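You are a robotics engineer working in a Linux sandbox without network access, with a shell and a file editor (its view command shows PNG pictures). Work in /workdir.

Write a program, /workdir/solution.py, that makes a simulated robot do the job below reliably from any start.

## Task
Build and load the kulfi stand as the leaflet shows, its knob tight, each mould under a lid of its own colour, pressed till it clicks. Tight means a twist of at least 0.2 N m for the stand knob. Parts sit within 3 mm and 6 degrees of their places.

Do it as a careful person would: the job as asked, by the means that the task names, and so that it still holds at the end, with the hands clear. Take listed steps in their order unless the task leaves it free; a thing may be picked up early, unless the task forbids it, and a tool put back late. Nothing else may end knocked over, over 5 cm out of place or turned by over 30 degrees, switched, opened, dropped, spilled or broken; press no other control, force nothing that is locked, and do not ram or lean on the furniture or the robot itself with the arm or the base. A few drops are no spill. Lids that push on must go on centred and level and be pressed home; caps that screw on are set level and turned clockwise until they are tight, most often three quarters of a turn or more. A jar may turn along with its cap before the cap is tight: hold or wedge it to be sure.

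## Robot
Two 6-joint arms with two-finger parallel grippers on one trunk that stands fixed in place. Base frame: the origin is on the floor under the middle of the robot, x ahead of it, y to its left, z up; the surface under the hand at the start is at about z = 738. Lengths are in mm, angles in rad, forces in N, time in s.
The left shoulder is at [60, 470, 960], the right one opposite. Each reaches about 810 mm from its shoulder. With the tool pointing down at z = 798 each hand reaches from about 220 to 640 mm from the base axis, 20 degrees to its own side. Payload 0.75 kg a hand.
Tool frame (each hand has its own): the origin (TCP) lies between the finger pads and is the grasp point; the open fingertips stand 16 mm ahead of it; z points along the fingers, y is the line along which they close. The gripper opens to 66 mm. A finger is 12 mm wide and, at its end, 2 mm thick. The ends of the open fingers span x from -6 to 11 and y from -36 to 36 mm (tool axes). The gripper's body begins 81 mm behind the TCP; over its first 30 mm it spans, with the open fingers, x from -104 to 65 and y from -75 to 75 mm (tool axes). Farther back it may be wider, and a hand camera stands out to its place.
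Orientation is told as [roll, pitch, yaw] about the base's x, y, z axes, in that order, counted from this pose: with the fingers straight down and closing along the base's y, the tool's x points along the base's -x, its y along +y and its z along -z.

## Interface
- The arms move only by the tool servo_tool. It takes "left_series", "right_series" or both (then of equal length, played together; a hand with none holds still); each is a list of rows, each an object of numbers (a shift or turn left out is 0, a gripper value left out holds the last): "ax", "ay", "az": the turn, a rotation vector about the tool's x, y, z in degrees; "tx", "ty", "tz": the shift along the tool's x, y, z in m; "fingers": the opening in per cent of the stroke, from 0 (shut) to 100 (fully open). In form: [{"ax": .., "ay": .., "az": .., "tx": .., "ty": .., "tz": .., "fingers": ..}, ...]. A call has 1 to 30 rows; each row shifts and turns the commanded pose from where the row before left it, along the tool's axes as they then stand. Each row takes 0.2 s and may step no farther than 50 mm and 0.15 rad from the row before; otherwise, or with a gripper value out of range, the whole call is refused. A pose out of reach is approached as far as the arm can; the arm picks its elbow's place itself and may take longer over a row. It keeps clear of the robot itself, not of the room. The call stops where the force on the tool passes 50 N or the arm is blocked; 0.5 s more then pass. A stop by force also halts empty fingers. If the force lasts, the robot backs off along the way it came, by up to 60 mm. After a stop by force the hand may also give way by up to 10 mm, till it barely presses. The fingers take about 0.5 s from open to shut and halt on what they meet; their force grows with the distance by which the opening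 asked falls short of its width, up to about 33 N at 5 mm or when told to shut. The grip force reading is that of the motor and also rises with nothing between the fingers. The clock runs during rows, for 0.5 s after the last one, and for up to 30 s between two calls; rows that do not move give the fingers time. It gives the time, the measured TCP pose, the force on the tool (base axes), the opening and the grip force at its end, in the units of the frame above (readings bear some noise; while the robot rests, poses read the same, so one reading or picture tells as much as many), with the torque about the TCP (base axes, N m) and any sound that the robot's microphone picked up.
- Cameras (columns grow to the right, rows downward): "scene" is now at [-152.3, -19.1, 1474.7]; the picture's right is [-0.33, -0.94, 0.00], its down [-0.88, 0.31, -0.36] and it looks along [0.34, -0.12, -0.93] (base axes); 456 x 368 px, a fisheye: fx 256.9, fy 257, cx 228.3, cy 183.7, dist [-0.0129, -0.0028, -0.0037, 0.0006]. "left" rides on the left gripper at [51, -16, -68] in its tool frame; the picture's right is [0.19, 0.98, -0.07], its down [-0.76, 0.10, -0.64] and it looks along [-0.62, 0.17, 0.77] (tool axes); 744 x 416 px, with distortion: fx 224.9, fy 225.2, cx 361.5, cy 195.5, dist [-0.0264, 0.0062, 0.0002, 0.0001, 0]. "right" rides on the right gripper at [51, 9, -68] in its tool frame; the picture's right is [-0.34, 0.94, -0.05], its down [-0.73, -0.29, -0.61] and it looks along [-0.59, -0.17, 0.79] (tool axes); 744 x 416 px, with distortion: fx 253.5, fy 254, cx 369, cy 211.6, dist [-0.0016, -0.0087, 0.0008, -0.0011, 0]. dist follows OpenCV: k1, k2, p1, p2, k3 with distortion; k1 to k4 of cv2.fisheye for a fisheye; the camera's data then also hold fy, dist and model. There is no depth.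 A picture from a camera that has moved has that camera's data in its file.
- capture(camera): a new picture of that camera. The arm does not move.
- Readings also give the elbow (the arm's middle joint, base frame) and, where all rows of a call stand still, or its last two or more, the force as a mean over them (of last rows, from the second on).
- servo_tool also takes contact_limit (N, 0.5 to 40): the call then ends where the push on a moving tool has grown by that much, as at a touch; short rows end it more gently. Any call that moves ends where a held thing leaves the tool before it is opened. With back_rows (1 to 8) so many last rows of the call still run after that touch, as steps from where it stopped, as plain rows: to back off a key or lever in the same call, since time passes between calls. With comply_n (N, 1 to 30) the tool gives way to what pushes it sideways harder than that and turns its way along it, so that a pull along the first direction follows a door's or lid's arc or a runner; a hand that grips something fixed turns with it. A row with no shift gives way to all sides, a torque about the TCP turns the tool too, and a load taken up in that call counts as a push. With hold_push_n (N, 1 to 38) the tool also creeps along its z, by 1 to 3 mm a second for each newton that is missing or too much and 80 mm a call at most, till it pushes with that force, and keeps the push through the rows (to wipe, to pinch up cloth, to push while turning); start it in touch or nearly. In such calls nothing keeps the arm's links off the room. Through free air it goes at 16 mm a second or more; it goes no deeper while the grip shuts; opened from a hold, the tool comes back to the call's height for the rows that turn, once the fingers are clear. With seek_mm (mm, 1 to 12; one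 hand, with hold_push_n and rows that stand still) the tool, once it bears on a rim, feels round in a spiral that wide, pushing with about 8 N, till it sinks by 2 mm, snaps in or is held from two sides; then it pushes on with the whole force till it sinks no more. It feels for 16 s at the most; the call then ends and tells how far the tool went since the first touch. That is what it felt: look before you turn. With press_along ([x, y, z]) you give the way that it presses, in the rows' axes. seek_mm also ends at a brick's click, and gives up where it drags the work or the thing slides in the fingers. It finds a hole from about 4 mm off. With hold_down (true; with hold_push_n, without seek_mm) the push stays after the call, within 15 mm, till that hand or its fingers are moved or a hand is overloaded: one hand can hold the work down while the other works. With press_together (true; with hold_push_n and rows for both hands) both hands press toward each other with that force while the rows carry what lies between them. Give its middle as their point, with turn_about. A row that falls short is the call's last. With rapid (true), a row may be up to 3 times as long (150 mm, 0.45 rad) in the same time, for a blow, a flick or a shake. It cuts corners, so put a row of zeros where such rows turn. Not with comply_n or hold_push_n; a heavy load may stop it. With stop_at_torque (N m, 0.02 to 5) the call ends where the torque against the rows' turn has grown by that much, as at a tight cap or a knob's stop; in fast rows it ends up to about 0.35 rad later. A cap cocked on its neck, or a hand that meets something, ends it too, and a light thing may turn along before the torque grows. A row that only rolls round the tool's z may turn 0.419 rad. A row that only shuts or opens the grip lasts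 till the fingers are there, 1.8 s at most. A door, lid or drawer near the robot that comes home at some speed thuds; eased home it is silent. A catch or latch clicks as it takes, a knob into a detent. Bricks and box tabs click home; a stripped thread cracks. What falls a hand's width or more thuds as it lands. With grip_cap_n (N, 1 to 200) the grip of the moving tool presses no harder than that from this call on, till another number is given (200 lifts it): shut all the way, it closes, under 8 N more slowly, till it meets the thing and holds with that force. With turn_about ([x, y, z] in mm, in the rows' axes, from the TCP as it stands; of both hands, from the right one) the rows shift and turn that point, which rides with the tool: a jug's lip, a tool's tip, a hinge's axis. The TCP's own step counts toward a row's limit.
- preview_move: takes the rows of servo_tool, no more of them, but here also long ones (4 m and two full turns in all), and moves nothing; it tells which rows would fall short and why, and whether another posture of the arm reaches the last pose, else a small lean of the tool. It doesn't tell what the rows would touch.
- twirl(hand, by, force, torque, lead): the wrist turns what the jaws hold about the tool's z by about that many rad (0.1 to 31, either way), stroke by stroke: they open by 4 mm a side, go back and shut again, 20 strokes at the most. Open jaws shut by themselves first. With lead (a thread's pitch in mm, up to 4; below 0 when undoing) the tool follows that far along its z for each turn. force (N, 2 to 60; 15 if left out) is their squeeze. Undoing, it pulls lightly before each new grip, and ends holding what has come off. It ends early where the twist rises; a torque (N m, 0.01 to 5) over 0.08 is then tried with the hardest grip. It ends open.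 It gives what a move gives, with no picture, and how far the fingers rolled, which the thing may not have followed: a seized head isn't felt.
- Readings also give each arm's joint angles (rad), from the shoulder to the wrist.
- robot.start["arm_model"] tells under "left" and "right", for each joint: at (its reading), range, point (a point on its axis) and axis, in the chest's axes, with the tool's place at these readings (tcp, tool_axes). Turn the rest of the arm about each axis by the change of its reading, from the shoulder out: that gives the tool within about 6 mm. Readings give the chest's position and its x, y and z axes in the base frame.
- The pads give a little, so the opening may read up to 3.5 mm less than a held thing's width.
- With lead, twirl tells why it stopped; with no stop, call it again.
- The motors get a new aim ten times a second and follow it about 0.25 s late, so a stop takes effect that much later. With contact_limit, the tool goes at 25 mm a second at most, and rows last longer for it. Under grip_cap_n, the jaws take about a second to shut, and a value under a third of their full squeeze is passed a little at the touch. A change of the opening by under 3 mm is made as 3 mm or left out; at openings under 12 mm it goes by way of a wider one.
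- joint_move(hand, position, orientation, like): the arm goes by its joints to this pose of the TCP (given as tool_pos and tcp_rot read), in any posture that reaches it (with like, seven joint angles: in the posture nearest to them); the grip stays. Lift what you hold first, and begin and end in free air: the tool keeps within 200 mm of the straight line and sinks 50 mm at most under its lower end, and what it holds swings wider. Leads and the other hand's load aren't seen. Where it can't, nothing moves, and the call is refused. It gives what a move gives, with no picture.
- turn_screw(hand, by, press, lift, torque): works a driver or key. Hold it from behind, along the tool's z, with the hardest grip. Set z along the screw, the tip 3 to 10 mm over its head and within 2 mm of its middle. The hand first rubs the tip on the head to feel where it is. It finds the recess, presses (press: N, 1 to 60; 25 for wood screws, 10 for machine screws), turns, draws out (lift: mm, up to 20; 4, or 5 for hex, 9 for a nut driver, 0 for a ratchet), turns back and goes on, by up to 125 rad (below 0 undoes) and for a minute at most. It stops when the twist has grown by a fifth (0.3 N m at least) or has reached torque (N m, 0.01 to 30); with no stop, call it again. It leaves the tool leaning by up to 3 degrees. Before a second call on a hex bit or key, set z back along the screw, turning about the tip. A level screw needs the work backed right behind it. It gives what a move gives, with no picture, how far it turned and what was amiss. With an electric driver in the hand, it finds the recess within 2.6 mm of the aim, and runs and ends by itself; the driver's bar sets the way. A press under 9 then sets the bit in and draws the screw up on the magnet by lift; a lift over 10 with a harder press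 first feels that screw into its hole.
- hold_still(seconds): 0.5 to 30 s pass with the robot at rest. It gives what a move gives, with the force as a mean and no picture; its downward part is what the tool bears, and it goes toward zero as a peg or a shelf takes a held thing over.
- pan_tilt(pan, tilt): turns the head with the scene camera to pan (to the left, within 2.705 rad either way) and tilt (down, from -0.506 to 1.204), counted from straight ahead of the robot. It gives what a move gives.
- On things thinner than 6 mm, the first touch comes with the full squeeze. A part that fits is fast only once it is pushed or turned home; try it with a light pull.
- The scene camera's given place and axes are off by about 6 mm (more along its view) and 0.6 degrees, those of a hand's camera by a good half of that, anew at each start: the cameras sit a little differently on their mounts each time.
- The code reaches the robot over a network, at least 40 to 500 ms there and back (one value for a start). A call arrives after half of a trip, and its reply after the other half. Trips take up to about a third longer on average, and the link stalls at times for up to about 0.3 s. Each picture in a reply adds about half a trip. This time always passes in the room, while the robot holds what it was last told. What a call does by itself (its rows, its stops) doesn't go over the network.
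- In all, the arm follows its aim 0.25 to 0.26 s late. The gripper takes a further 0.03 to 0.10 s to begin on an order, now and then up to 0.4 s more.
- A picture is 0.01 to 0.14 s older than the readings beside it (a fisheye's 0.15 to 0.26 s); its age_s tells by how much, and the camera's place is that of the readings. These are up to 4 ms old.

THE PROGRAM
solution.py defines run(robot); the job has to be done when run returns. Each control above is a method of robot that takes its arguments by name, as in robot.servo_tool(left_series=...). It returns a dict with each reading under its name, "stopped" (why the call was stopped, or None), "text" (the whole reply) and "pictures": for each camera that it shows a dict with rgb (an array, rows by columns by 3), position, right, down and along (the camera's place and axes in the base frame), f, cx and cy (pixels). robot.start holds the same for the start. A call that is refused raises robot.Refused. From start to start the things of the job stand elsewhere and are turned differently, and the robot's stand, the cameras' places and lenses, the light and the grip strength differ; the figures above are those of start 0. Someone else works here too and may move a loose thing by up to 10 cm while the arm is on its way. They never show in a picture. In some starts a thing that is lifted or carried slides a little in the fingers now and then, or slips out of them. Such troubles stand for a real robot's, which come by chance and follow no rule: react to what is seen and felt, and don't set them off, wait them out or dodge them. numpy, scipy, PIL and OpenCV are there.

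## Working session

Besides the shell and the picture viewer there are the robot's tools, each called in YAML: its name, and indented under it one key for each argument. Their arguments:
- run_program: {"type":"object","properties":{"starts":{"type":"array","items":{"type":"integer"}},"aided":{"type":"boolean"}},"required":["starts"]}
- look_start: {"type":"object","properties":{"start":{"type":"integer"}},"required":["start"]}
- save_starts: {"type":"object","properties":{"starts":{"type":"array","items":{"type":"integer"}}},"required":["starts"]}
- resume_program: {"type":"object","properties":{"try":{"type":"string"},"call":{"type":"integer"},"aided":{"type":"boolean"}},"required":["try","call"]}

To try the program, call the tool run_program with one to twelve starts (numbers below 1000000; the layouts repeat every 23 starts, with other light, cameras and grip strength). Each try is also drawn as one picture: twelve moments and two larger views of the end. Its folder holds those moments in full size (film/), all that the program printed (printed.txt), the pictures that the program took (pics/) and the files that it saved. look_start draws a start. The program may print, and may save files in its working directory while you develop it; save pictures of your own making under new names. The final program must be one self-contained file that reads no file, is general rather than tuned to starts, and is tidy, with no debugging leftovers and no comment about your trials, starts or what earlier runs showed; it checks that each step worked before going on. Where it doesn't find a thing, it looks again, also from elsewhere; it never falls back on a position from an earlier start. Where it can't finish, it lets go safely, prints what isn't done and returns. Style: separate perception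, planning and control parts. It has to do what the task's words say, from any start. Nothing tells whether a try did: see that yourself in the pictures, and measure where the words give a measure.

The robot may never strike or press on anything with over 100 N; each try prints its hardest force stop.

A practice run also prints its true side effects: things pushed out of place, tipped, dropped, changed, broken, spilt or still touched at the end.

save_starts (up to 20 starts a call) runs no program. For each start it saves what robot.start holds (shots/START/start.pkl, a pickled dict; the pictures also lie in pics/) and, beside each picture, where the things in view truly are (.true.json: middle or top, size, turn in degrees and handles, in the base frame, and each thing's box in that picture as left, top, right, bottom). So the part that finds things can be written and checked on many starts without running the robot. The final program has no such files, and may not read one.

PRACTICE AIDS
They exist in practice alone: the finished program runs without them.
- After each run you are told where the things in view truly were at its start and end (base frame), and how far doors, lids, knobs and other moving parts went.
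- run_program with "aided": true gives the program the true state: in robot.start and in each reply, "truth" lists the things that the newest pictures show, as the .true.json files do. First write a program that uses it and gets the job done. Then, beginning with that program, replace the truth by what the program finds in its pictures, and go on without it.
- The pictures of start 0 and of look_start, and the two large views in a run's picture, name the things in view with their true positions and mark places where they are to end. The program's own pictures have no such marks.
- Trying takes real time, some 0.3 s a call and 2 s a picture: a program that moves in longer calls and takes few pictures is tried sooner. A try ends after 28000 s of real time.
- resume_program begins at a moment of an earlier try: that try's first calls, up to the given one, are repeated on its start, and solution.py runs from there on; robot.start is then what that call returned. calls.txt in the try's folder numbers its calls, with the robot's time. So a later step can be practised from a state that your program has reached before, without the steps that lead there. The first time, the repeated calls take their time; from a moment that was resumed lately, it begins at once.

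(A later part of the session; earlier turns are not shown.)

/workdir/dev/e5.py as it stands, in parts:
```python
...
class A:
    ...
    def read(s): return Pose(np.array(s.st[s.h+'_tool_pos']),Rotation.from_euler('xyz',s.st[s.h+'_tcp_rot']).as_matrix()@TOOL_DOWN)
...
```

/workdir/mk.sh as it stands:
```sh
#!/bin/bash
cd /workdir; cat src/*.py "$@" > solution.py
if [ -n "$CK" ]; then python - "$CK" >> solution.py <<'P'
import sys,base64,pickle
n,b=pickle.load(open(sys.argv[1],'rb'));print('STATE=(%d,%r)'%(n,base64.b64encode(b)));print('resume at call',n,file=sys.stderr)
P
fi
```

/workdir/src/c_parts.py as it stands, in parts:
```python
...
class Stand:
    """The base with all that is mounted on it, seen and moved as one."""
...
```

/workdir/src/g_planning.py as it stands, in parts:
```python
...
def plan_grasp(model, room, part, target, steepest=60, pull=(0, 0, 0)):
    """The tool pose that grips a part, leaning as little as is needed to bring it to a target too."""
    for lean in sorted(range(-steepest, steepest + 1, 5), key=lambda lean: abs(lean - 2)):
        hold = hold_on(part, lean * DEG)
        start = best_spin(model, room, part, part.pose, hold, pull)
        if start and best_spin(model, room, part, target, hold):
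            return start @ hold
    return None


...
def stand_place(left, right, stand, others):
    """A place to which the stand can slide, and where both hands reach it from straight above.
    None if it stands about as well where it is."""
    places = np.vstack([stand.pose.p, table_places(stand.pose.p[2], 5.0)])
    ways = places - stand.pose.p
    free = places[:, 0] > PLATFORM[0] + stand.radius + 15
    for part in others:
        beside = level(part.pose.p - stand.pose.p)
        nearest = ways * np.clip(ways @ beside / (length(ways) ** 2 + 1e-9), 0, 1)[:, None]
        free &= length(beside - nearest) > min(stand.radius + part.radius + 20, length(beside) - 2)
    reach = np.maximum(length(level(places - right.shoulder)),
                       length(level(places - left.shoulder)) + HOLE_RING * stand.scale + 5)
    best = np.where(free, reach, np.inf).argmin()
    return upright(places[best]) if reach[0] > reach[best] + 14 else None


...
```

```bash
cd /workdir && python - <<'E'
def sub(f,a,b):
    s=open(f).read();assert a in s,(f,a);open(f,'w').write(s.replace(a,b,1))
g='src/g_planning.py'
sub(g,'key=lambda lean: abs(lean - 2))','key=lambda lean: abs(lean) + 12 * (lean < 0))')
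sub(g,'HOLE_RING * stand.scale + 5)','HOLE_RING * stand.scale - 20)')
E
cat > dev/sub.py <<'E'
def sub(f,a,b):
    import glob;f=glob.glob('/workdir/src/%s*'%f)[0] if len(f)==1 else f
    s=open(f).read();assert s.count(a)==1,(f,a,s.count(a));open(f,'w').write(s.replace(a,b,1))
def cut(f,a,b,new):
    import glob;f=glob.glob('/workdir/src/%s*'%f)[0] if len(f)==1 else f
    s=open(f).read();i=s.index(a);j=s.index(b,i+1) if b else len(s);open(f,'w').write(s[:i]+new+s[j:])
E
cd dev; (python t11.py $(seq 0 11) > /tmp/a & python t11.py $(seq 12 22) > /tmp/b; wait; cat /tmp/a /tmp/b | cut -d'|' -f1,2,5); cd ..; ./mk.sh dev/dbg.py
```

```text
0 u1.00 [315.  20.] 15 | 40 10 0 | 0 0 0 0 0 0
1 u1.00 [315.  20.] 0 | 45 0 0 | 0 0 0 0 0 0
2 u1.04 [315.  25.] 15 | 0 0 0 | 0 0 0 0 0 0
3 u1.08 [320.  20.] 40 | 0 0 0 | 0 5 0 0 0 0
4 u1.02 [315.  25.] 15 | 0 10 0 | 0 0 0 0 0 0
5 u1.04 [315.  25.] 35 | 0 0 0 | 0 0 0 0 0 0
6 u1.07 [320.  25.] 10 | 0 0 0 | 0 5 0 0 0 0
7 u1.13 [325.  25.] 25 | 20 0 0 | 0 5 0 0 0 0
8 u1.05 [315.  25.] 25 | 0 10 0 | 0 0 0 0 0 0
9 u0.98 [310.  20.] 10 | 0 0 0 | 0 0 0 0 0 0
10 u1.09 [320.  25.] 25 | 0 0 0 | 0 5 0 0 0 0
11 u1.07 [320.  25.] 5 | 0 0 0 | 0 5 0 0 0 0
12 u1.13 [325.  25.] 0 | 0 20 0 | 0 10 0 0 0 0
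13 u1.04 [315.  25.] 15 | 0 0 0 | 0 5 0 0 0 0
14 u1.09 [320.  25.] 0 | 0 5 0 | 0 5 0 0 0 0
15 u0.99 [315.  20.] 15 | 0 10 0 | 0 0 0 0 0 0
16 u1.13 [325.  25.] 0 | 0 0 0 | 0 5 0 0 0 0
17 u1.11 [325.  25.] 0 | 0 10 0 | 0 5 0 0 0 0
18 u1.13 [325.  25.] 15 | 0 20 0 | 0 10 0 0 0 0
19 u1.06 [320.  25.] 10 | 0 10 0 | 0 5 0 0 0 0
20 u1.10 [320.  25.] 0 | 25 10 0 | 0 5 0 0 0 0
21 u1.05 [320.  25.] 25 | 0 20 0 | 0 5 0 0 0 0
22 u1.03 [315.  25.] 0 | 0 5 0 | 0 0 0 0 0 0
```

run_program:
  starts: [0,3,12,18]
  aided: true

```text
start 0: the program ran to its end; ended at 1973 s after 809 calls; force stops 0; side effects: kulfi lid2 is still touched; kulfi mould2 is still touched; picture: runs/028_start0/film.png
truly, at the start (base frame, mm): kulfi stand base middle [482.0, 10.0, 777.0], turned -87.0 degrees; spacer tube middle [664.0, -79.0, 759.0], turned -166.0 degrees; mould holder disc middle [641.0, -256.0, 754.0], turned 1.0 degrees; pistachio kulfi mould middle [613.0, 345.0, 791.0], turned 40.0 degrees; rose kulfi mould middle [631.0, 204.0, 791.0], turned -66.0 degrees; mango kulfi mould middle [556.0, 266.0, 791.0], turned -63.0 degrees; pistachio kulfi mould middle [565.0, 196.0, 791.0], turned -18.0 degrees; rose kulfi mould middle [622.0, 274.0, 791.0], turned -121.0 degrees; mango kulfi mould middle [548.0, 336.0, 791.0], turned -171.0 degrees; stand knob middle [415.0, -123.0, 750.0], turned -39.0 degrees; green mould lid middle [406.0, 421.0, 748.0], turned -169.0 degrees; pink mould lid middle [496.0, 254.0, 755.0], turned 100.0 degrees; yellow mould lid middle [503.0, 178.0, 755.0], turned 56.0 degrees; green mould lid middle [474.0, 319.0, 755.0], turned -90.0 degrees; pink mould lid middle [426.0, 256.0, 755.0], turned 102.0 degrees; yellow mould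 lid middle [441.0, 174.0, 755.0], turned -7.0 degrees
truly, at the end (base frame, mm): kulfi stand base middle [299.0, 1.0, 777.0], turned -58.0 degrees; mould holder disc middle [300.0, 1.0, 798.0], turned 44.0 degrees; pistachio kulfi mould middle [258.0, -40.0, 793.0], turned 4.0 degrees; rose kulfi mould middle [286.0, 58.0, 793.0], turned -136.0 degrees; mango kulfi mould middle [244.0, 18.0, 793.0], turned -69.0 degrees; pistachio kulfi mould middle [343.0, 41.0, 793.0], turned -39.0 degrees; rose kulfi mould middle [314.0, -57.0, 793.0], turned 176.0 degrees; mango kulfi mould middle [357.0, -16.0, 793.0], turned 154.0 degrees; stand knob middle [299.0, 1.0, 819.0], turned -97.0 degrees; green mould lid middle [258.0, -40.0, 842.0], turned 139.0 degrees; pink mould lid middle [313.0, 83.0, 804.0], turned 67.0 degrees; yellow mould lid middle [244.0, 18.0, 842.0], turned 40.0 degrees; green mould lid middle [474.0, 319.0, 755.0], turned -90.0 degrees; pink mould lid middle [313.0, -56.0, 842.0], turned 18.0 degrees; yellow mould lid middle [357.0, -16.0, 842.0], turned -77.0 degrees; mould board middle [533.0, 263.0, 756.0], turned -83.0 degrees
#184 Fitting the knob: the fingers missed the knob.
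#663 Fitting the pink lid: the stand is no longer where it was.
#719 Fitting the pink lid: the stand was not found.
#767 Fitting the pink lid: the stand was not found.
#769 Fitting the pink lid: the left hand has no free way.
solution.py:188: RuntimeWarning: overflow encountered in cast
  flat = pixels.reshape(-1, 2).astype(np.float32)
solution.py:224: RuntimeWarning: overflow encountered in multiply
  square = np.minimum(x * x + y * y, 1.3 * np.sum((self.centre / self.focal) ** 2))
solution.py:225: RuntimeWarning: overflow encountered in multiply
  bound = square / (x * x + y * y + 1e-12)
  s = (x.conj() * x).real
solution.py:284: RuntimeWarning: overflow encountered in multiply
  keep = facing * self.side * (eye[2] - self.z) >= 0
solution.py:82: RuntimeWarning: overflow encountered in matmul
  return self.p + np.asarray(local, float) @ self.R.T
solution.py:85: RuntimeWarning: invalid value encountered in matmul
  return (np.asarray(point, float) - self.p) @ self.R
solution.py:62: RuntimeWarning: invalid value encountered in divide
  return vector / np.maximum(length(vector), 1e-9)[..., None]
#801 CRASH

start 3: the program ran to its end; ended at 799 s after 353 calls; force stops 0; side effects: none; picture: runs/028_start3/film.png
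truly, at the start (base frame, mm): kulfi stand base middle [590.0, 19.0, 788.0], turned 13.0 degrees; spacer tube middle [398.0, -179.0, 776.0], turned -178.0 degrees; mould holder disc middle [573.0, -322.0, 763.0], turned 119.0 degrees; mango kulfi mould middle [566.0, 262.0, 803.0], turned 69.0 degrees; rose kulfi mould middle [652.0, 203.0, 803.0], turned -67.0 degrees; pistachio kulfi mould middle [618.0, 352.0, 803.0], turned 73.0 degrees; mango kulfi mould middle [549.0, 337.0, 803.0], turned 62.0 degrees; rose kulfi mould middle [635.0, 278.0, 803.0], turned -55.0 degrees; pistachio kulfi mould middle [582.0, 188.0, 803.0], turned -171.0 degrees; stand knob middle [376.0, -300.0, 767.0], turned 16.0 degrees; yellow mould lid middle [486.0, 151.0, 764.0], turned 81.0 degrees; pink mould lid middle [494.0, 254.0, 764.0], turned -43.0 degrees; green mould lid middle [431.0, 389.0, 756.0], turned -88.0 degrees; yellow mould lid middle [392.0, 170.0, 761.0], turned -103.0 degrees; pink mould lid middle [434.0, 218.0, 764.0], turned -69.0 degrees; green mould lid middle [485.0, 326.0, 764.0], turned -88.0 degrees
truly, at the end (base frame, mm): kulfi stand base middle [317.0, 16.0, 788.0], turned 56.0 degrees; spacer tube middle [317.0, 16.0, 778.0], turned -168.0 degrees; mould holder disc middle [317.0, 16.0, 810.0], turned -179.0 degrees; mango kulfi mould middle [565.0, 263.0, 803.0], turned 68.0 degrees; rose kulfi mould middle [651.0, 203.0, 803.0], turned -68.0 degrees; pistachio kulfi mould middle [619.0, 352.0, 803.0], turned 73.0 degrees; mango kulfi mould middle [549.0, 337.0, 803.0], turned 62.0 degrees; rose kulfi mould middle [635.0, 278.0, 803.0], turned -56.0 degrees; pistachio kulfi mould middle [581.0, 188.0, 803.0], turned -172.0 degrees; stand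 knob middle [317.0, 16.0, 833.0], turned -15.0 degrees; yellow mould lid middle [485.0, 152.0, 764.0], turned 81.0 degrees; pink mould lid middle [493.0, 255.0, 764.0], turned -43.0 degrees; green mould lid middle [431.0, 389.0, 756.0], turned -88.0 degrees; yellow mould lid middle [392.0, 170.0, 761.0], turned -102.0 degrees; pink mould lid middle [433.0, 219.0, 764.0], turned -70.0 degrees; green mould lid middle [485.0, 327.0, 764.0], turned -89.0 degrees
#82 Fitting the tube: stopped in row 18 (left hand): the held thing left the tool; the commanded pose is now the m
#349 STOP the stand was not found

start 12: the program ran to its end; ended at 1497 s after 595 calls; force stops 0; side effects: none; picture: runs/028_start12/film.png
truly, at the start (base frame, mm): kulfi stand base middle [480.0, 103.0, 793.0], turned -61.0 degrees; spacer tube middle [458.0, -117.0, 780.0], turned 38.0 degrees; mould holder disc middle [628.0, -136.0, 766.0], turned 5.0 degrees; pistachio kulfi mould middle [635.0, 443.0, 808.0], turned 114.0 degrees; rose kulfi mould middle [621.0, 284.0, 808.0], turned -41.0 degrees; mango kulfi mould middle [554.0, 370.0, 808.0], turned 95.0 degrees; pistachio kulfi mould middle [547.0, 290.0, 808.0], turned -34.0 degrees; rose kulfi mould middle [628.0, 364.0, 808.0], turned 58.0 degrees; mango kulfi mould middle [561.0, 450.0, 808.0], turned 129.0 degrees; stand knob middle [441.0, -178.0, 770.0], turned -148.0 degrees; green mould lid middle [408.0, 512.0, 766.0], turned -1.0 degrees; pink mould lid middle [488.0, 378.0, 768.0], turned -51.0 degrees; yellow mould lid middle [470.0, 309.0, 768.0], turned 147.0 degrees; green mould lid middle [496.0, 446.0, 768.0], turned -103.0 degrees; pink mould lid middle [412.0, 369.0, 768.0],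 turned -75.0 degrees; yellow mould lid middle [400.0, 293.0, 768.0], turned -168.0 degrees
truly, at the end (base frame, mm): kulfi stand base middle [317.0, 25.0, 793.0], turned -58.0 degrees; spacer tube middle [317.0, 25.0, 782.0], turned 47.0 degrees; mould holder disc middle [317.0, 25.0, 816.0], turned 37.0 degrees; pistachio kulfi mould middle [635.0, 443.0, 808.0], turned 114.0 degrees; rose kulfi mould middle [621.0, 284.0, 808.0], turned -41.0 degrees; mango kulfi mould middle [554.0, 370.0, 808.0], turned 95.0 degrees; pistachio kulfi mould middle [547.0, 290.0, 808.0], turned -34.0 degrees; rose kulfi mould middle [628.0, 364.0, 808.0], turned 58.0 degrees; mango kulfi mould middle [561.0, 450.0, 808.0], turned 129.0 degrees; stand knob middle [290.0, -118.0, 762.0], turned -127.0 degrees; green mould lid middle [408.0, 512.0, 766.0], turned -1.0 degrees; pink mould lid middle [488.0, 378.0, 768.0], turned -51.0 degrees; yellow mould lid middle [470.0, 309.0, 768.0], turned 147.0 degrees; green mould lid middle [496.0, 446.0, 768.0], turned -103.0 degrees; pink mould lid middle [412.0, 369.0, 768.0], turned -75.0 degrees; yellow mould lid middle [400.0, 293.0, 768.0], turned -168.0 degrees
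#107 Fitting the tube: the tube stuck on its way down.
#125 Fitting the tube: the tube stuck on its way down.
#144 Fitting the tube: the tube stuck on its way down.
#189 Fitting the tube: the tube stuck on its way down.
#208 Fitting the tube: the tube stuck on its way down.
#224 Fitting the tube: the tube stuck on its way down.
#291 Fitting the disc: the stand is no longer where it was.
#304 Fitting the disc: the stand is no longer where it was.
#436 Fitting the knob: the knob did not enter its seat.
#499 Fitting the knob: the stand was not found.
#551 Fitting the knob: the stand was not found.
solution.py:188: RuntimeWarning: overflow encountered in cast
  flat = pixels.reshape(-1, 2).astype(np.float32)
solution.py:224: RuntimeWarning: overflow encountered in multiply
  square = np.minimum(x * x + y * y, 1.3 * np.sum((self.centre / self.focal) ** 2))
solution.py:225: RuntimeWarning: overflow encountered in multiply
  bound = square / (x * x + y * y + 1e-12)
  s = (x.conj() * x).real
solution.py:284: RuntimeWarning: overflow encountered in multiply
  keep = facing * self.side * (eye[2] - self.z) >= 0
solution.py:82: RuntimeWarning: overflow encountered in matmul
  return self.p + np.asarray(local, float) @ self.R.T
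solution.py:85: RuntimeWarning: invalid value encountered in matmul
  return (np.asarray(point, float) - self.p) @ self.R
solution.py:62: RuntimeWarning: invalid value encountered in divide
  return vector / np.maximum(length(vector), 1e-9)[..., None]
#591 CRASH

start 18: the program did not end by itself; ended at 126 s after 60 calls; force stops 0; side effects: none; picture: runs/028_start18/film.png
truly, at the start (base frame, mm): kulfi stand base middle [516.0, 60.0, 793.0], turned -94.0 degrees; spacer tube middle [472.0, -169.0, 781.0], turned -170.0 degrees; mould holder disc middle [652.0, -184.0, 766.0], turned -157.0 degrees; mango kulfi mould middle [606.0, 356.0, 808.0], turned 38.0 degrees; pistachio kulfi mould middle [692.0, 423.0, 808.0], turned 51.0 degrees; rose kulfi mould middle [666.0, 265.0, 808.0], turned -99.0 degrees; mango kulfi mould middle [619.0, 434.0, 808.0], turned -134.0 degrees; pistachio kulfi mould middle [593.0, 277.0, 808.0], turned 116.0 degrees; rose kulfi mould middle [679.0, 344.0, 808.0], turned 76.0 degrees; stand knob middle [477.0, -260.0, 770.0], turned 49.0 degrees; yellow mould lid middle [528.0, 299.0, 768.0], turned 42.0 degrees; green mould lid middle [479.0, 462.0, 768.0], turned 135.0 degrees; pink mould lid middle [536.0, 380.0, 768.0], turned 115.0 degrees; yellow mould lid middle [436.0, 312.0, 768.0], turned 95.0 degrees; green mould lid middle [552.0, 450.0, 768.0], turned -153.0 degrees; pink mould lid middle [441.0, 372.0, 768.0], turned 26.0 degrees
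truly, at the end (base frame, mm): kulfi stand base middle [516.0, 60.0, 793.0], turned -94.0 degrees; spacer tube middle [472.0, -169.0, 781.0], turned -170.0 degrees; mould holder disc middle [652.0, -184.0, 766.0], turned -157.0 degrees; mango kulfi mould middle [606.0, 356.0, 808.0], turned 38.0 degrees; pistachio kulfi mould middle [692.0, 423.0, 808.0], turned 51.0 degrees; rose kulfi mould middle [666.0, 265.0, 808.0], turned -99.0 degrees; mango kulfi mould middle [619.0, 434.0, 808.0], turned -134.0 degrees; pistachio kulfi mould middle [593.0, 277.0, 808.0], turned 116.0 degrees; rose kulfi mould middle [679.0, 344.0, 808.0], turned 76.0 degrees; stand knob middle [477.0, -260.0, 770.0], turned 49.0 degrees; yellow mould lid middle [528.0, 299.0, 768.0], turned 42.0 degrees; green mould lid middle [479.0, 462.0, 768.0], turned 135.0 degrees; pink mould lid middle [536.0, 380.0, 768.0], turned 115.0 degrees; yellow mould lid middle [436.0, 312.0, 768.0], turned 95.0 degrees; green mould lid middle [552.0, 450.0, 768.0], turned -153.0 degrees; pink mould lid middle [441.0, 372.0, 768.0], turned 26.0 degrees
```

```bash
cd /workdir && tail -n 1 runs/028_start*/out.txt
```

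```text
==> runs/028_start0/out.txt <==
END t=1973 real 2059

==> runs/028_start12/out.txt <==
END t=1497 real 1362

==> runs/028_start18/out.txt <==
===== 1 tube t=108

==> runs/028_start3/out.txt <==
END t=799 real 710
```

```bash
cd /workdir; cat runs/028_start18/printed.txt | tail -5; cat runs/028_start18/out.txt | tail -5; tail -3 runs/028_start18/calls.txt; echo; grep -v "sup 0.[0-4]\|settle\|^CK" runs/028_start0/out.txt | grep -v "  fit" | cut -c1-140 | head -130
```

```text
('pink', 'green', 'yellow', 'pink', 'green', 'yellow') scale 1.126
CK 1 58 t=85
===== 1 tube t=108
58 107.8 s capture
59 125.2 s servo_tool
60 126.0 s joint_move

('yellow', 'pink', 'green', 'yellow', 'pink', 'green') scale 1.001
===== 1 tube t=107
  take l 4 calls #73 [481.2   8.4 737.7] gap 7.1 M -0.01 Fz 5 lean 15 T ([482.0, 10.0, 777.0], 0, 738.0)
  drag l 3 calls #76 [310.4  24.3 733.1] gap 7.2 M -0.05 Fz -11 to [315.   20.  737.7]
  take r 5 calls #120 [662.8 -81.7 739.2] gap 18.4 M 0.01 Fz 4 lean 40 T ([665.0, -79.0, 759.0], 1, 738.0)
   peck #127 [310.6  20.6 812.8] gap 18.4 M 0.17 Fz 4
  enter r 3 calls #127 [310.6  20.6 812.8] gap 18.4 M 0.17 Fz 4 to [312.6  20.2 817. ]
  lower r 6 calls #133 [311.   21.8 746.7] gap 18.4 M 0.15 Fz 10 to [310.6  20.6 746.6]
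  done ([313.0, 24.0, 768.0], 0, 747.0) ([313.0, 23.0, 777.0], 0, 738.0)
===== 2 disc t=293
  take r 5 calls #152 [ 638.8 -258.1  747.1] gap 20.6 M 0.05 Fz 4 lean 10 T ([641.0, -256.0, 754.0], 0, 745.0)
   peck #159 [311.4  20.1 812.5] gap 20.2 M 0.02 Fz 4
  enter r 2 calls #159 [311.4  20.1 812.5] gap 20.2 M 0.02 Fz 4 to [312.3  20.8 817. ]
  lower r 3 calls #162 [312.4  21.5 789. ] gap 20.2 M -0.04 Fz 11 to [311.4  20.1 789.1]
  done ([313.0, 24.0, 798.0], 0, 790.0) ([313.0, 23.0, 777.0], 0, 738.0)
===== 3 knob t=355
  take r 8 calls #184 [ 415.5 -124.1  819. ] gap 66.0 M -0.03 Fz -6 lean 0 T ([360.0, -87.0, 750.0], 0, 738.0)
!!!! #184 Fitting the knob: the fingers missed the knob.
  take r 5 calls #208 [359.  -89.6 737.6] gap 25.0 M 0.04 Fz 10 lean 0 T ([360.0, -87.0, 750.0], 0, 738.0)
   peck #216 [311.   20.1 814.9] gap 25.0 M 0.04 Fz 4
  enter r 4 calls #216 [311.   20.1 814.9] gap 25.0 M 0.04 Fz 4 to [312.6  20.8 818. ]
  lower r 1 calls #217 [311.3  21.  812.9] gap 25.0 M 0.05 Fz 16 to [311.   20.1 813.3]
  regrip r 5 calls #225 [310.1  20.1 811.7] gap 25.0 M -0.04 Fz 2
  regrip r 5 calls #233 [310.2  18.7 810.3] gap 24.6 M 0.00 Fz 0
  regrip r 5 calls #241 [309.4  18.  808.9] gap 24.6 M -0.05 Fz 2
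  regrip r 5 calls #249 [309.2  18.3 809.2] gap 24.8 M -0.02 Fz 3
  regrip r 5 calls #257 [308.5  17.9 809.5] gap 25.0 M 0.02 Fz -1
  regrip r 5 calls #265 [308.1  16.6 809. ] gap 25.0 M -0.06 Fz 0
  regrip r 5 calls #273 [307.   15.  807.9] gap 24.8 M 0.01 Fz 0
  regrip r 5 calls #281 [306.3  14.6 805.8] gap 24.8 M -0.03 Fz -0
   #284 servo_tool: stopped in row 6 (right hand): the torque grew by the amount asked; the commanded pose is now the measured one
  tighten r 10 calls #294 [304.9  11.8 805.3] gap 25.0 M 0.47 Fz 3
  screw r 77 calls #294 [304.9  11.8 805.3] gap 25.0 M 0.47 Fz 3
  done ([306.0, 14.0, 819.0], 0, 806.0) ([306.0, 14.0, 777.0], 0, 738.0)
===== 4 yellow mould t=668
  take l 6 calls #322 [545.6 335.4 743.5] gap 37.4 M 0.03 Fz 4 lean 5 T ([548.0, 337.0, 791.0], 1, 745.0)
  lower l 5 calls #332 [360.  -14.9 747.1] gap 37.3 M -0.04 Fz 14 to [358.2 -13.4 747.7]
  done ([360.0, -12.0, 793.0], 0, 747.0) ([306.0, 14.0, 777.0], 0, 738.0)
===== 5 pink mould t=738
  take l 4 calls #350 [619.6 272.7 743.9] gap 38.0 M 0.05 Fz 4 lean 10 T ([622.0, 275.0, 791.0], 0, 745.0)
  lower l 5 calls #360 [310.7 -47.9 747.4] gap 38.0 M -0.03 Fz 14 to [310.4 -46.4 747.7]
  done ([311.0, -46.0, 793.0], 0, 747.0) ([306.0, 14.0, 777.0], 0, 738.0)
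===== 6 green mould t=795
  take l 4 calls #378 [611.  342.6 743.6] gap 37.0 M 0.06 Fz 6 lean 5 T ([613.0, 345.0, 791.0], 0, 745.0)
  lower l 5 calls #389 [258.9 -23.5 747.8] gap 37.0 M 0.01 Fz 15 to [257.2 -21.7 747.6]
  done ([259.0, -20.0, 793.0], 0, 747.0) ([306.0, 14.0, 777.0], 0, 738.0)
===== 7 yellow mould t=857
  take l 4 calls #407 [554.6 264.8 743.6] gap 37.1 M 0.01 Fz 4 lean 0 T ([556.0, 267.0, 791.0], 1, 745.0)
  lower l 5 calls #418 [254.2  36.8 747.5] gap 37.1 M -0.01 Fz 11 to [252.1  37.  747.5]
  done ([255.0, 40.0, 793.0], 0, 747.0) ([306.0, 14.0, 777.0], 0, 738.0)
===== 8 pink mould t=919
  take l 7 calls #439 [628.7 202.9 743.9] gap 37.0 M -0.05 Fz 3 lean 20 T ([631.0, 204.0, 791.0], 0, 745.0)
  lower l 5 calls #448 [301.9  67.5 747.3] gap 37.0 M -0.22 Fz 17 to [300.8  70.6 747.5]
  done ([301.0, 72.0, 793.0], 0, 747.0) ([306.0, 14.0, 777.0], 0, 738.0)
===== 9 green mould t=984
  take l 5 calls #467 [562.8 194.2 744.1] gap 37.9 M -0.02 Fz 5 lean 5 T ([565.0, 196.0, 791.0], 0, 745.0)
  lower l 5 calls #476 [355.5  44.4 747. ] gap 37.9 M 0.05 Fz 16 to [353.7  45.2 747.6]
  done ([356.0, 46.0, 793.0], 0, 747.0) ([307.0, 14.0, 777.0], 0, 738.0)
===== 10 yellow lid t=1040
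  take l 5 calls #495 [439.2 172.3 744.5] gap 12.4 M 0.07 Fz 7 lean 14 T ([440.0, 174.0, 755.0], 0, 745.0)
   peck #505 [359.9 -12.9 834.7] gap 11.9 M -0.04 Fz 0
  enter l 5 calls #505 [359.9 -12.9 834.7] gap 11.9 M -0.04 Fz 0 to [359.5 -13.8 837.8]
  lower l 1 calls #506 [360.9 -15.2 834.4] gap 11.9 M 0.03 Fz 2 to [359.9 -12.9 832.2]
   #510 servo_tool: heard: snap
  press l 5 calls #511 [356.9 -15.4 832.5] gap 11.9 M -0.02 Fz 15
  done ([360.0, -12.0, 842.0], 0, 832.0) ([307.0, 14.0, 777.0], 0, 738.0)
===== 11 pink lid t=1112
  take l 6 calls #530 [424.1 253.8 744.4] gap 12.4 M -0.04 Fz 8 lean 14 T ([426.0, 255.0, 755.0], 0, 745.0)
   peck #541 [311.4 -46.  836.2] gap 11.9 M 0.02 Fz 5
  enter l 5 calls #541 [311.4 -46.  836.2] gap 11.9 M 0.02 Fz 5 to [310.2 -46.9 839. ]
  lower l 1 calls #542 [313.1 -47.8 834.6] gap 12.0 M 0.07 Fz 16 to [311.4 -46.  833.4]
   #546 servo_tool: heard: snap
  press l 5 calls #547 [306.4 -45.7 833.3] gap 11.9 M -0.10 Fz 10
  done ([311.0, -44.0, 842.0], 3, 831.0) ([307.0, 14.0, 777.0], 0, 738.0)
===== 12 green lid t=1188
  take l 6 calls #567 [404.6 419.2 736.1] gap 11.8 M 0.06 Fz 8 lean 2 T ([406.0, 422.0, 748.0], 0, 738.0)
   peck #576 [257.7 -19.5 833.3] gap 11.8 M 0.00 Fz 4
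  enter l 3 calls #576 [257.7 -19.5 833.3] gap 11.8 M 0.00 Fz 4 to [257.7 -21.9 839.2]
  lower l 1 calls #577 [258.9 -21.5 833.6] gap 11.8 M 0.00 Fz 2 to [257.7 -19.6 833.6]
   #582 servo_tool: heard: snap
  press l 6 calls #583 [258.5 -18.9 831.9] gap 11.8 M 0.04 Fz 13
  done ([259.0, -20.0, 842.0], 0, 832.0) ([307.0, 14.0, 777.0], 0, 738.0)
===== 13 yellow lid t=1260
  take l 7 calls #603 [501.5 176.8 744.1] gap 12.5 M -0.07 Fz 7 lean 14 T ([503.0, 178.0, 756.0], 1, 745.0)
   peck #613 [254.6  38.4 835.8] gap 11.9 M 0.01 Fz 5
  enter l 5 calls #613 [254.6  38.4 835.8] gap 11.9 M 0.01 Fz 5 to [253.5  37.9 839.2]
   #614 servo_tool: heard: snap
  lower l 1 calls #614 [255.3  35.8 833.3] gap 12.0 M 0.05 Fz 16 to [254.6  38.4 833.6]
  press l 3 calls #617 [254.7  33.4 833.5] gap 11.9 M 0.04 Fz 12
  done ([254.0, 40.0, 842.0], 0, 832.0) ([307.0, 14.0, 777.0], 0, 738.0)
===== 14 pink lid t=1334
  take l 6 calls #660 [493.8 252.8 744.2] gap 12.7 M 0.01 Fz 8 lean 14 T ([495.0, 254.0, 755.0], 0, 745.0)
!!!! #663 Fitting the pink lid: the stand is no longer where it was.
!!!! #719 Fitting the pink lid: the stand was not found.
!!!! #767 Fitting the pink lid: the stand was not found.
!!!! #769 Fitting the pink lid: the left hand has no free way.
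Traceback (most recent call last):
  File "solution.py", line 1769, in run
    for seat in job.seats(): job.persist(seat)
                             ~~~~~~~~~~~^^^^^^
  File "solution.py", line 1753, in persist
    k=len(s.bench.stand.parts);checkpoint(s,str(k));log('=====',k,seat.part,'t=%.0f'%SPY[0].t);_persist(s,seat);log('  done',tshort(seat.par
                                                                                               ~~~~~~~~^^^^^^^^
  File "solution.py", line 1511, in persist
    self.recover(regrasp=failures % 3 == 0)
    ~~~~~~~~~~~~^^^^^^^^^^^^^^^^^^^^^^^^^^^
  File "solution.py", line 1527, in recover
    self.bench.locate(self.bench.stand)
    ~~~~~~~~~~~~~~~~~^^^^^^^^^^^^^^^^^^
  File "solution.py", line 1460, in locate
    for guess in itertools.chain([thing.pose.p], self.sweep(thing)):
                 ~~~~~~~~~~~~~~~^^^^^^^^^^^^^^^^^^^^^^^^^^^^^^^^^^^
  File "solution.py", line 1471, in sweep
    if self.find(self.looks(self.free_arms(patch)[0], patch, WIDE_LOOKS), thing, patch, 170):
       ~~~~~~~~~^^^^^^^^^^^^^^^^^^^^^^^^^^^^^^^^^^^^^^^^^^^^^^^^^^^^^^^^^^^^^^^^^^^^^^^^^^^^
  File "solution.py", line 1454, in find
    pose = views and recognise(views, thing, places, [part for part in self.parts if part is not thing], **options)
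                     ~~~~~~~~~^^^^^^^^^^^^^^^^^^^^^^^^^^^^^^^^^^^^^^^^^^^^^^^^^^^^^^^^^^^^^^^^^^^^^^^^^^^^^^^^^^^^^
  File "solution.py", line 839, in recognise
                reaches=(6, 4, 3, 2, 2), cover=cover) for match in matches[:count]]
                ^^^^^^^^^^^^^^^^^^^^^^^^^^^^^^^^^^^^^
  File "solution.py", line 1696, in fit
    f=_fit(views,shape,pose,scale,*a,**k)
  File "solution.py", line 403, in fit
    rows.append((edge_slopes(view, points, model.normals, centre), view.visible(pixels) & model.exposed,
                                                                   ~~~~~~~~~~~~^^^^^^^^
  File "solution.py", line 243, in visible
    return sample(self.clear, pixels) > 0.99
           ~~~~~~^^^^^^^^^^^^^^^^^^^^
```

```bash
cd /workdir
sed -n '/drag l/,/take r/p' runs/028_start0/out.txt | cut -c1-130 | grep -v "sup 0.[0-2]"; sed -n '/== 3 knob/,/take r/p' runs/028_start0/out.txt | cut -c1-130; grep "stand \[" runs/028_start0/out.txt | awk '{printf "%s/%s/%s ", $4,$(NF>20?8:6),$8}' | head -c 100; echo; grep "stand \[" runs/028_start0/out.txt | sed 's/.*stand \(\[[0-9, ]*\]\) sup \([0-9.]*\) seen \([0-9.]*\).*/\1\2,\3/' | head -48 | tr '\n' ' '; echo; sed -n '/== 14/,/take l/p' runs/028_start0/out.txt | cut -c1-130 | grep -v "sup 0.[0-2]"
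```

```text
  drag l 3 calls #76 [310.4  24.3 733.1] gap 7.2 M -0.05 Fz -11 to [315.   20.  737.7]
  fit recognise stand [83, 86] sup 0.95 seen 0.83 p [311.6  20.8 737.5] d [ 0.1  0.9 -0.2] ax [0.  0.1]
  fit recognise stand [83, 86] sup 0.95 seen 0.83 p [311.6  20.8 737.5] d [ 0.1  0.9 -0.2] ax [0.  0.1]
  fit recognise stand [83, 86] sup 0.97 seen 0.82 p [311.5  20.8 737.6] d [ 0.1  0.9 -0.1] ax [0.1 0.1]
  fit recognise tube [89, 92] sup 0.54 seen 1.00 p [829.7 173.5 746.2] d [-5.8  1.5  4.5] ax [-0.1 -0.1]
  fit recognise tube [89, 92] sup 0.31 seen 1.00 p [770.2  94.  734.8] d [ 7.2  2.  -7. ] ax [-0.2 -0.3]
  fit recognise tube [89, 92] sup 0.46 seen 1.00 p [826.9 146.4 736.6] d [ 8.9  1.9 -5.1] ax [-0.1 -0.1]
  fit recognise tube [95, 98] sup 0.38 seen 1.00 p [746.4  33.7 746.1] d [-1.1  1.2  4.4] ax [-0.  0.]
  fit recognise tube [103, 106] sup 0.86 seen 0.64 p [662.4 -81.3 738.8] d [ 2.4  1.2 -2.9] ax [ 0.1 -0.4]
  fit recognise tube [109, 112] sup 0.85 seen 0.84 p [663.  -81.3 738.8] d [ 0.6 -0.  -0. ] ax [-0.  -0.3]
  fit recognise tube [109, 112] sup 0.46 seen 0.70 p [ 761.9 -114.9  738.7] d [-0.5 -1.1 -0.2] ax [ 0.2 -0.3]
  fit recognise tube [115] sup 0.80 seen 1.00 p [659.4 -83.3 741.2] d [-2.6 -1.   2.4] ax [ 0.1 -0. ]
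  fit recognise tube [109, 112, 115] sup 0.80 seen 0.89 p [662.8 -81.7 739.2] d [ 2.5  1.6 -2. ] ax [ 0.  -0.1]
  settle #118 tries 2 [-0.43 -0.43 -0.42] trim [-1. -2. -2.  5.  4. -6.]
  take r 5 calls #120 [662.8 -81.7 739.2] gap 18.4 M 0.01 Fz 4 lean 40 T ([665.0, -79.0, 759.0], 1, 738.0)
===== 3 knob t=355
  fit recognise knob [170, 173] sup 0.80 seen 1.00 p [ 413.9 -125.   737.7] d [ 1.9  1.3 -3.8] ax [-0. -0.]
  fit recognise knob [170, 173] sup 0.17 seen 0.92 p [382.  -41.9 749.5] d [ 0.1 -4.6  8. ] ax [ 0. -0.]
  fit recognise knob [170, 173] sup 0.00 seen 0.07 p [ 429.5 -239.8  741.5] d [0. 0. 0.] ax [-0.  0.]
  fit recognise knob [176] sup 0.87 seen 1.00 p [ 413.7 -125.5  740. ] d [-0.3 -0.5  2.3] ax [ 0.  -0.1]
  fit recognise knob [170, 173, 176] sup 0.77 seen 1.00 p [ 414.  -125.1  737.8] d [ 0.4  0.4 -2.1] ax [ 0.1 -0.1]
  settle #178 tries 1 [0.69 0.31 0.91] trim [0. 0. 0. 0. 0. 0.]
  take r 8 calls #184 [ 415.5 -124.1  819. ] gap 66.0 M -0.03 Fz -6 lean 0 T ([360.0, -87.0, 750.0], 0, 738.0)
[63,/seen/seen [63,/seen/seen [63,/seen/seen [69]/0.97/0.64 [63,/0.97/0.97 [83,/seen/seen [83,/seen/
[63, 66]0.97,0.83 [63, 66]0.97,0.83 [63, 66]0.96,0.83 [69]0.97,0.64 [63, 66, 69]0.97,0.75 [83, 86]0.95,0.83 [83, 86]0.95,0.83 [83, 86]0.97,0.82 [124]1.00,0.43 [138]1.00,0.50 [155]1.00,0.16 [167]1.00,0.04 [189, 192]0.86,0.51 [189, 192]0.86,0.51 [189, 192]0.86,0.51 [212]0.88,0.28 [304, 307]0.72,0.50 [304, 307]0.71,0.50 [304, 307]0.72,0.50 [325]0.86,0.21 [337]0.83,0.17 [354]0.78,0.17 [365]0.81,0.16 [382]0.77,0.29 [394]0.72,0.34 [410]0.87,0.28 [423]0.77,0.46 [442]0.75,0.23 [453]0.70,0.46 [470]0.70,0.28 [481]0.63,0.26 [498]0.71,0.23 [534]0.69,0.20 [571]0.73,0.19 [606]0.61,0.16 [663]0.51,0.21 [663]0.51,0.21 [663]0.29,0.26 [663]0.22,0.22 [668, 671]0.72,0.20 [668, 671]0.72,0.19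 [668, 671]0.74,0.17 [674, 677]0.50,0.34 [674, 677]0.49,0.35 [674, 677]0.38,0.36 [680, 683]0.46,0.14 [680, 683]0.26,0.20 [680, 683]0.45,0.13 
===== 14 pink lid t=1334
  fit recognise pink lid [624, 627] sup 0.60 seen 1.00 p [493.1 252.8 747.1] d [-0.6  0.2  1.9] ax [  4.8 -13.9]
  fit recognise pink lid [630, 633] sup 0.92 seen 1.00 p [493.5 252.9 745.5] d [-2.7  0.3  3.8] ax [ 6.  -6.2]
  fit recognise pink lid [636, 639] sup 0.56 seen 1.00 p [493.2 252.7 746.9] d [-0.3 -0.2  1.3] ax [  5.1 -14. ]
  fit recognise pink lid [642, 645] sup 0.99 seen 1.00 p [492.9 253.1 747.1] d [-2.1  0.6  5.4] ax [ 9.2 -8.1]
  fit recognise pink lid [648, 651] sup 0.68 seen 1.00 p [493.3 252.8 746.7] d [ 0.5 -0.3 -0.4] ax [  3.9 -13.7]
  fit recognise pink lid [654] sup 1.00 seen 1.00 p [494.  252.8 743.6] d [ 1.7 -1.  -3.1] ax [-3.8 -2.3]
  fit recognise pink lid [648, 651, 654] sup 0.90 seen 1.00 p [493.8 252.8 744.2] d [-1.2 -0.1  0.6] ax [ 0.2 -1.4]
  settle #658 tries 3 [ 0.38 -0.22  0.39] trim [ 0. -1.  4.  1. -0. -2.]
  take l 6 calls #660 [493.8 252.8 744.2] gap 12.7 M 0.01 Fz 8 lean 14 T ([495.0, 254.0, 755.0], 0, 745.0)
```

```bash
cd /workdir && grep -v "sup 0.[0-3]\|settle\|^CK\|regrip" runs/028_start3/out.txt | cut -c1-140 | head -64
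```

```text
('green', 'pink', 'yellow', 'green', 'pink', 'yellow') scale 1.078
===== 1 tube t=105
  fit recognise stand [63, 66] sup 0.92 seen 0.72 p [585.8  22.1 741.5] d [-0.8  1.1  0.6] ax [0.2 0.2]
  fit recognise stand [63, 66] sup 0.93 seen 0.73 p [585.9  22.1 741.5] d [-0.8  1.1  0.7] ax [0.2 0.3]
  fit recognise stand [63, 66] sup 0.88 seen 0.73 p [585.9  22.1 741.5] d [-0.7  1.1  0.7] ax [0.2 0.2]
  fit recognise stand [69] sup 0.98 seen 0.60 p [584.7  22.1 741.7] d [-2.2  2.   0.2] ax [0. 0.]
  fit recognise stand [63, 66, 69] sup 0.95 seen 0.69 p [585.8  22.1 741.4] d [ 0.1  0.9 -0.3] ax [0.3 0.3]
  take l 7 calls #76 [585.8  22.1 741.4] gap 7.7 M -0.12 Fz 5 lean 35 T ([590.0, 19.0, 788.0], 0, 745.0)
   #78 servo_tool: stopped in row 18 (left hand): the held thing left the tool; the commanded pose is now the measured one
  drag l 2 calls #78 [342.9  23.  745.9] gap 0.0 M -0.17 Fz -0 to [320.   20.  741.5]
!!!! #82 Fitting the tube: stopped in row 18 (left hand): the held thing left the tool; the commanded pose is now the measured one.
  fit recognise stand [85, 88] sup 0.86 seen 0.78 p [365.8  18.9 742.5] d [-1.2  1.5  1.1] ax [0.2 0.2]
  fit recognise stand [85, 88] sup 0.86 seen 0.78 p [365.8  18.9 742.5] d [-1.2  1.5  1.1] ax [0.2 0.2]
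  fit recognise stand [85, 88] sup 0.87 seen 0.76 p [365.8  18.9 742.5] d [-1.2 -1.   1.1] ax [0.2 0.2]
  fit recognise stand [91, 94] sup 0.92 seen 0.76 p [366.   18.8 742.5] d [ 0.1 -0.1 -0. ] ax [0.2 0.1]
  fit recognise stand [91, 94] sup 0.92 seen 0.76 p [366.   18.8 742.5] d [ 0.1 -0.1 -0. ] ax [0.2 0.1]
  fit recognise stand [91, 94] sup 0.94 seen 0.76 p [366.   18.8 742.5] d [ 0.1 -0.1  0. ] ax [0.2 0.1]
  fit recognise stand [97] sup 0.83 seen 0.54 p [365.6  18.4 742.8] d [ 0.6 -0.4  0.3] ax [0. 0.]
  fit recognise stand [91, 94, 97] sup 0.88 seen 0.67 p [365.9  18.7 742.6] d [ 0.3  0.3 -0.2] ax [0.2 0.1]
  take l 6 calls #103 [365.9  18.7 742.6] gap 7.7 M 0.02 Fz 3 lean 0 T ([370.0, 16.0, 788.0], 0, 745.0)
  drag l 3 calls #106 [318.7  23.  741.9] gap 7.7 M 0.00 Fz -6 to [320.   25.  742.5]
  fit recognise stand [113, 116] sup 0.91 seen 0.74 p [318.   22.8 742.2] d [-0.6  0.3 -0.4] ax [0.1 0.2]
  fit recognise stand [113, 116] sup 0.91 seen 0.74 p [318.   22.8 742.2] d [-0.6  0.3 -0.4] ax [0.1 0.2]
  fit recognise stand [113, 116] sup 0.93 seen 0.74 p [318.   22.8 742.1] d [-0.6  0.2 -0.5] ax [0.1 0.2]
  fit recognise tube [121, 124] sup 0.96 seen 1.00 p [ 394.4 -177.9  750.3] d [0.4 0.1 0.7] ax [-0.1  0. ]
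  fit recognise tube [127] sup 0.97 seen 1.00 p [ 394.2 -178.3  751.5] d [-0.3  0.6  1.2] ax [-0.2 -0.1]
  fit recognise tube [121, 124, 127] sup 0.96 seen 1.00 p [ 394.6 -178.1  750.4] d [ 0.4  0.2 -1.1] ax [-0.2 -0. ]
  take r 6 calls #133 [ 394.6 -178.1  750.4] gap 21.1 M 0.06 Fz 4 lean 0 T ([397.0, -178.0, 776.0], 0, 754.0)
  fit find_hold tube [136] sup 0.96 seen 0.70 p [315.7  23.7 850.2] d [-1.3  0.1  1.3] ax [-0.2 -0.1]
  fit recognise stand [136] sup 0.90 seen 0.76 p [318.5  21.5 742.1] d [ 0.5 -1.2  0. ] ax [0. 0.]
   peck #139 [317.3  20.  820.9] gap 21.1 M 0.02 Fz 5
  enter r 3 calls #139 [317.3  20.  820.9] gap 21.1 M 0.02 Fz 5 to [318.5  21.5 827.6]
  lower r 6 calls #145 [318.4  21.8 753.3] gap 21.1 M -0.05 Fz 17 to [317.3  20.  751.8]
  fit recognise stand [150] sup 0.89 seen 0.75 p [318.5  21.5 742.1] d [0. 0. 0.] ax [0. 0.]
  fit recognise tube [150] sup 0.98 seen 0.75 p [317.6  21.2 753. ] d [ 0.2 -0.4  1.2] ax [-0.2 -0.1]
  done ([322.0, 20.0, 778.0], 0, 756.0) ([322.0, 20.0, 788.0], 0, 745.0)
===== 2 disc t=328
  fit recognise disc [153, 156] sup 0.97 seen 0.90 p [ 570.2 -320.2  750.5] d [0.  0.  0.2] ax [0.1 0.1]
  fit recognise disc [153, 156] sup 0.97 seen 0.90 p [ 570.2 -320.2  750.5] d [0.  0.  0.2] ax [0.1 0.1]
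  fit recognise disc [153, 156] sup 0.97 seen 0.90 p [ 570.2 -320.2  750.5] d [0.  0.  0.2] ax [0.1 0.1]
  fit recognise disc [159] sup 0.97 seen 0.79 p [ 570.4 -320.2  750.2] d [ 0.2 -0.  -0.3] ax [0.2 0.1]
  fit recognise disc [153, 156, 159] sup 0.97 seen 0.87 p [ 570.3 -320.2  750.3] d [-0.1  0.   0.2] ax [0.1 0.2]
  take r 6 calls #165 [ 570.3 -320.2  750.3] gap 22.4 M -0.04 Fz 4 lean 0 T ([573.0, -321.0, 763.0], 0, 754.0)
  fit find_hold disc [168] sup 0.59 seen 0.58 p [451.8 -28.5 844.1] d [-0.8  0.3  0.4] ax [ 0.4 -0.6]
  fit recognise stand [168] sup 0.89 seen 0.44 p [319.8  21.4 742.1] d [-1.2 -0.2  0. ] ax [0.3 0.1]
   peck #172 [318.   19.9 820.2] gap 21.8 M 0.00 Fz 3
  enter r 2 calls #172 [318.   19.9 820.2] gap 21.8 M 0.00 Fz 3 to [319.8  21.4 827.6]
  lower r 3 calls #175 [318.5  21.6 797.2] gap 21.8 M -0.01 Fz 13 to [318.   19.9 797.5]
  fit recognise stand [180] sup 0.80 seen 0.06 p [328.8  29.8 742.1] d [ 1.4 -1.5  0. ] ax [ 0. -0.]
  fit recognise disc [180] sup 0.92 seen 0.78 p [318.3  21.9 797.8] d [1.4 0.5 0.3] ax [-0. -0.]
  done ([323.0, 21.0, 810.0], 0, 801.0) ([322.0, 20.0, 788.0], 0, 745.0)
===== 3 knob t=392
  fit recognise knob [183, 186] sup 0.80 seen 1.00 p [ 373.3 -299.   749.8] d [ 0.3  0.3 -0.6] ax [-0.  0.]
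  fit recognise knob [189] sup 0.94 seen 1.00 p [ 372.4 -299.4  752.2] d [-0.8 -0.4  2.5] ax [-0.  0.]
  fit recognise knob [183, 186, 189] sup 0.85 seen 1.00 p [ 373.2 -299.1  749.9] d [ 0.8  0.2 -2.3] ax [0. 0.]
  take r 5 calls #194 [ 373.2 -299.1  749.9] gap 26.9 M -0.03 Fz 5 lean 0 T ([376.0, -300.0, 767.0], 0, 754.0)
  fit find_hold knob [198] sup 0.83 seen 0.65 p [319.2  21.6 847. ] d [-0.1  0.2  0.1] ax [0.2 0.2]
  fit recognise stand [198] sup 0.83 seen 0.37 p [319.8  21.1 742.1] d [ 0.  -0.2  0. ] ax [0.1 0. ]
   peck #203 [318.2  21.3 823.7] gap 26.9 M 0.01 Fz 2
  enter r 5 calls #203 [318.2  21.3 823.7] gap 26.9 M 0.01 Fz 2 to [319.8  21.1 827.6]
  lower r 1 calls #204 [318.7  21.6 822.6] gap 26.9 M -0.03 Fz 16 to [318.2  21.3 822.5]
   #255 servo_tool: stopped in row 26 (right hand): the torque grew by the amount asked; the commanded pose is now the measured one
  tighten r 11 calls #266 [312.7  20.  818.4] gap 26.9 M 0.45 Fz 4
  screw r 62 calls #266 [312.7  20.  818.4] gap 26.9 M 0.45 Fz 4
```

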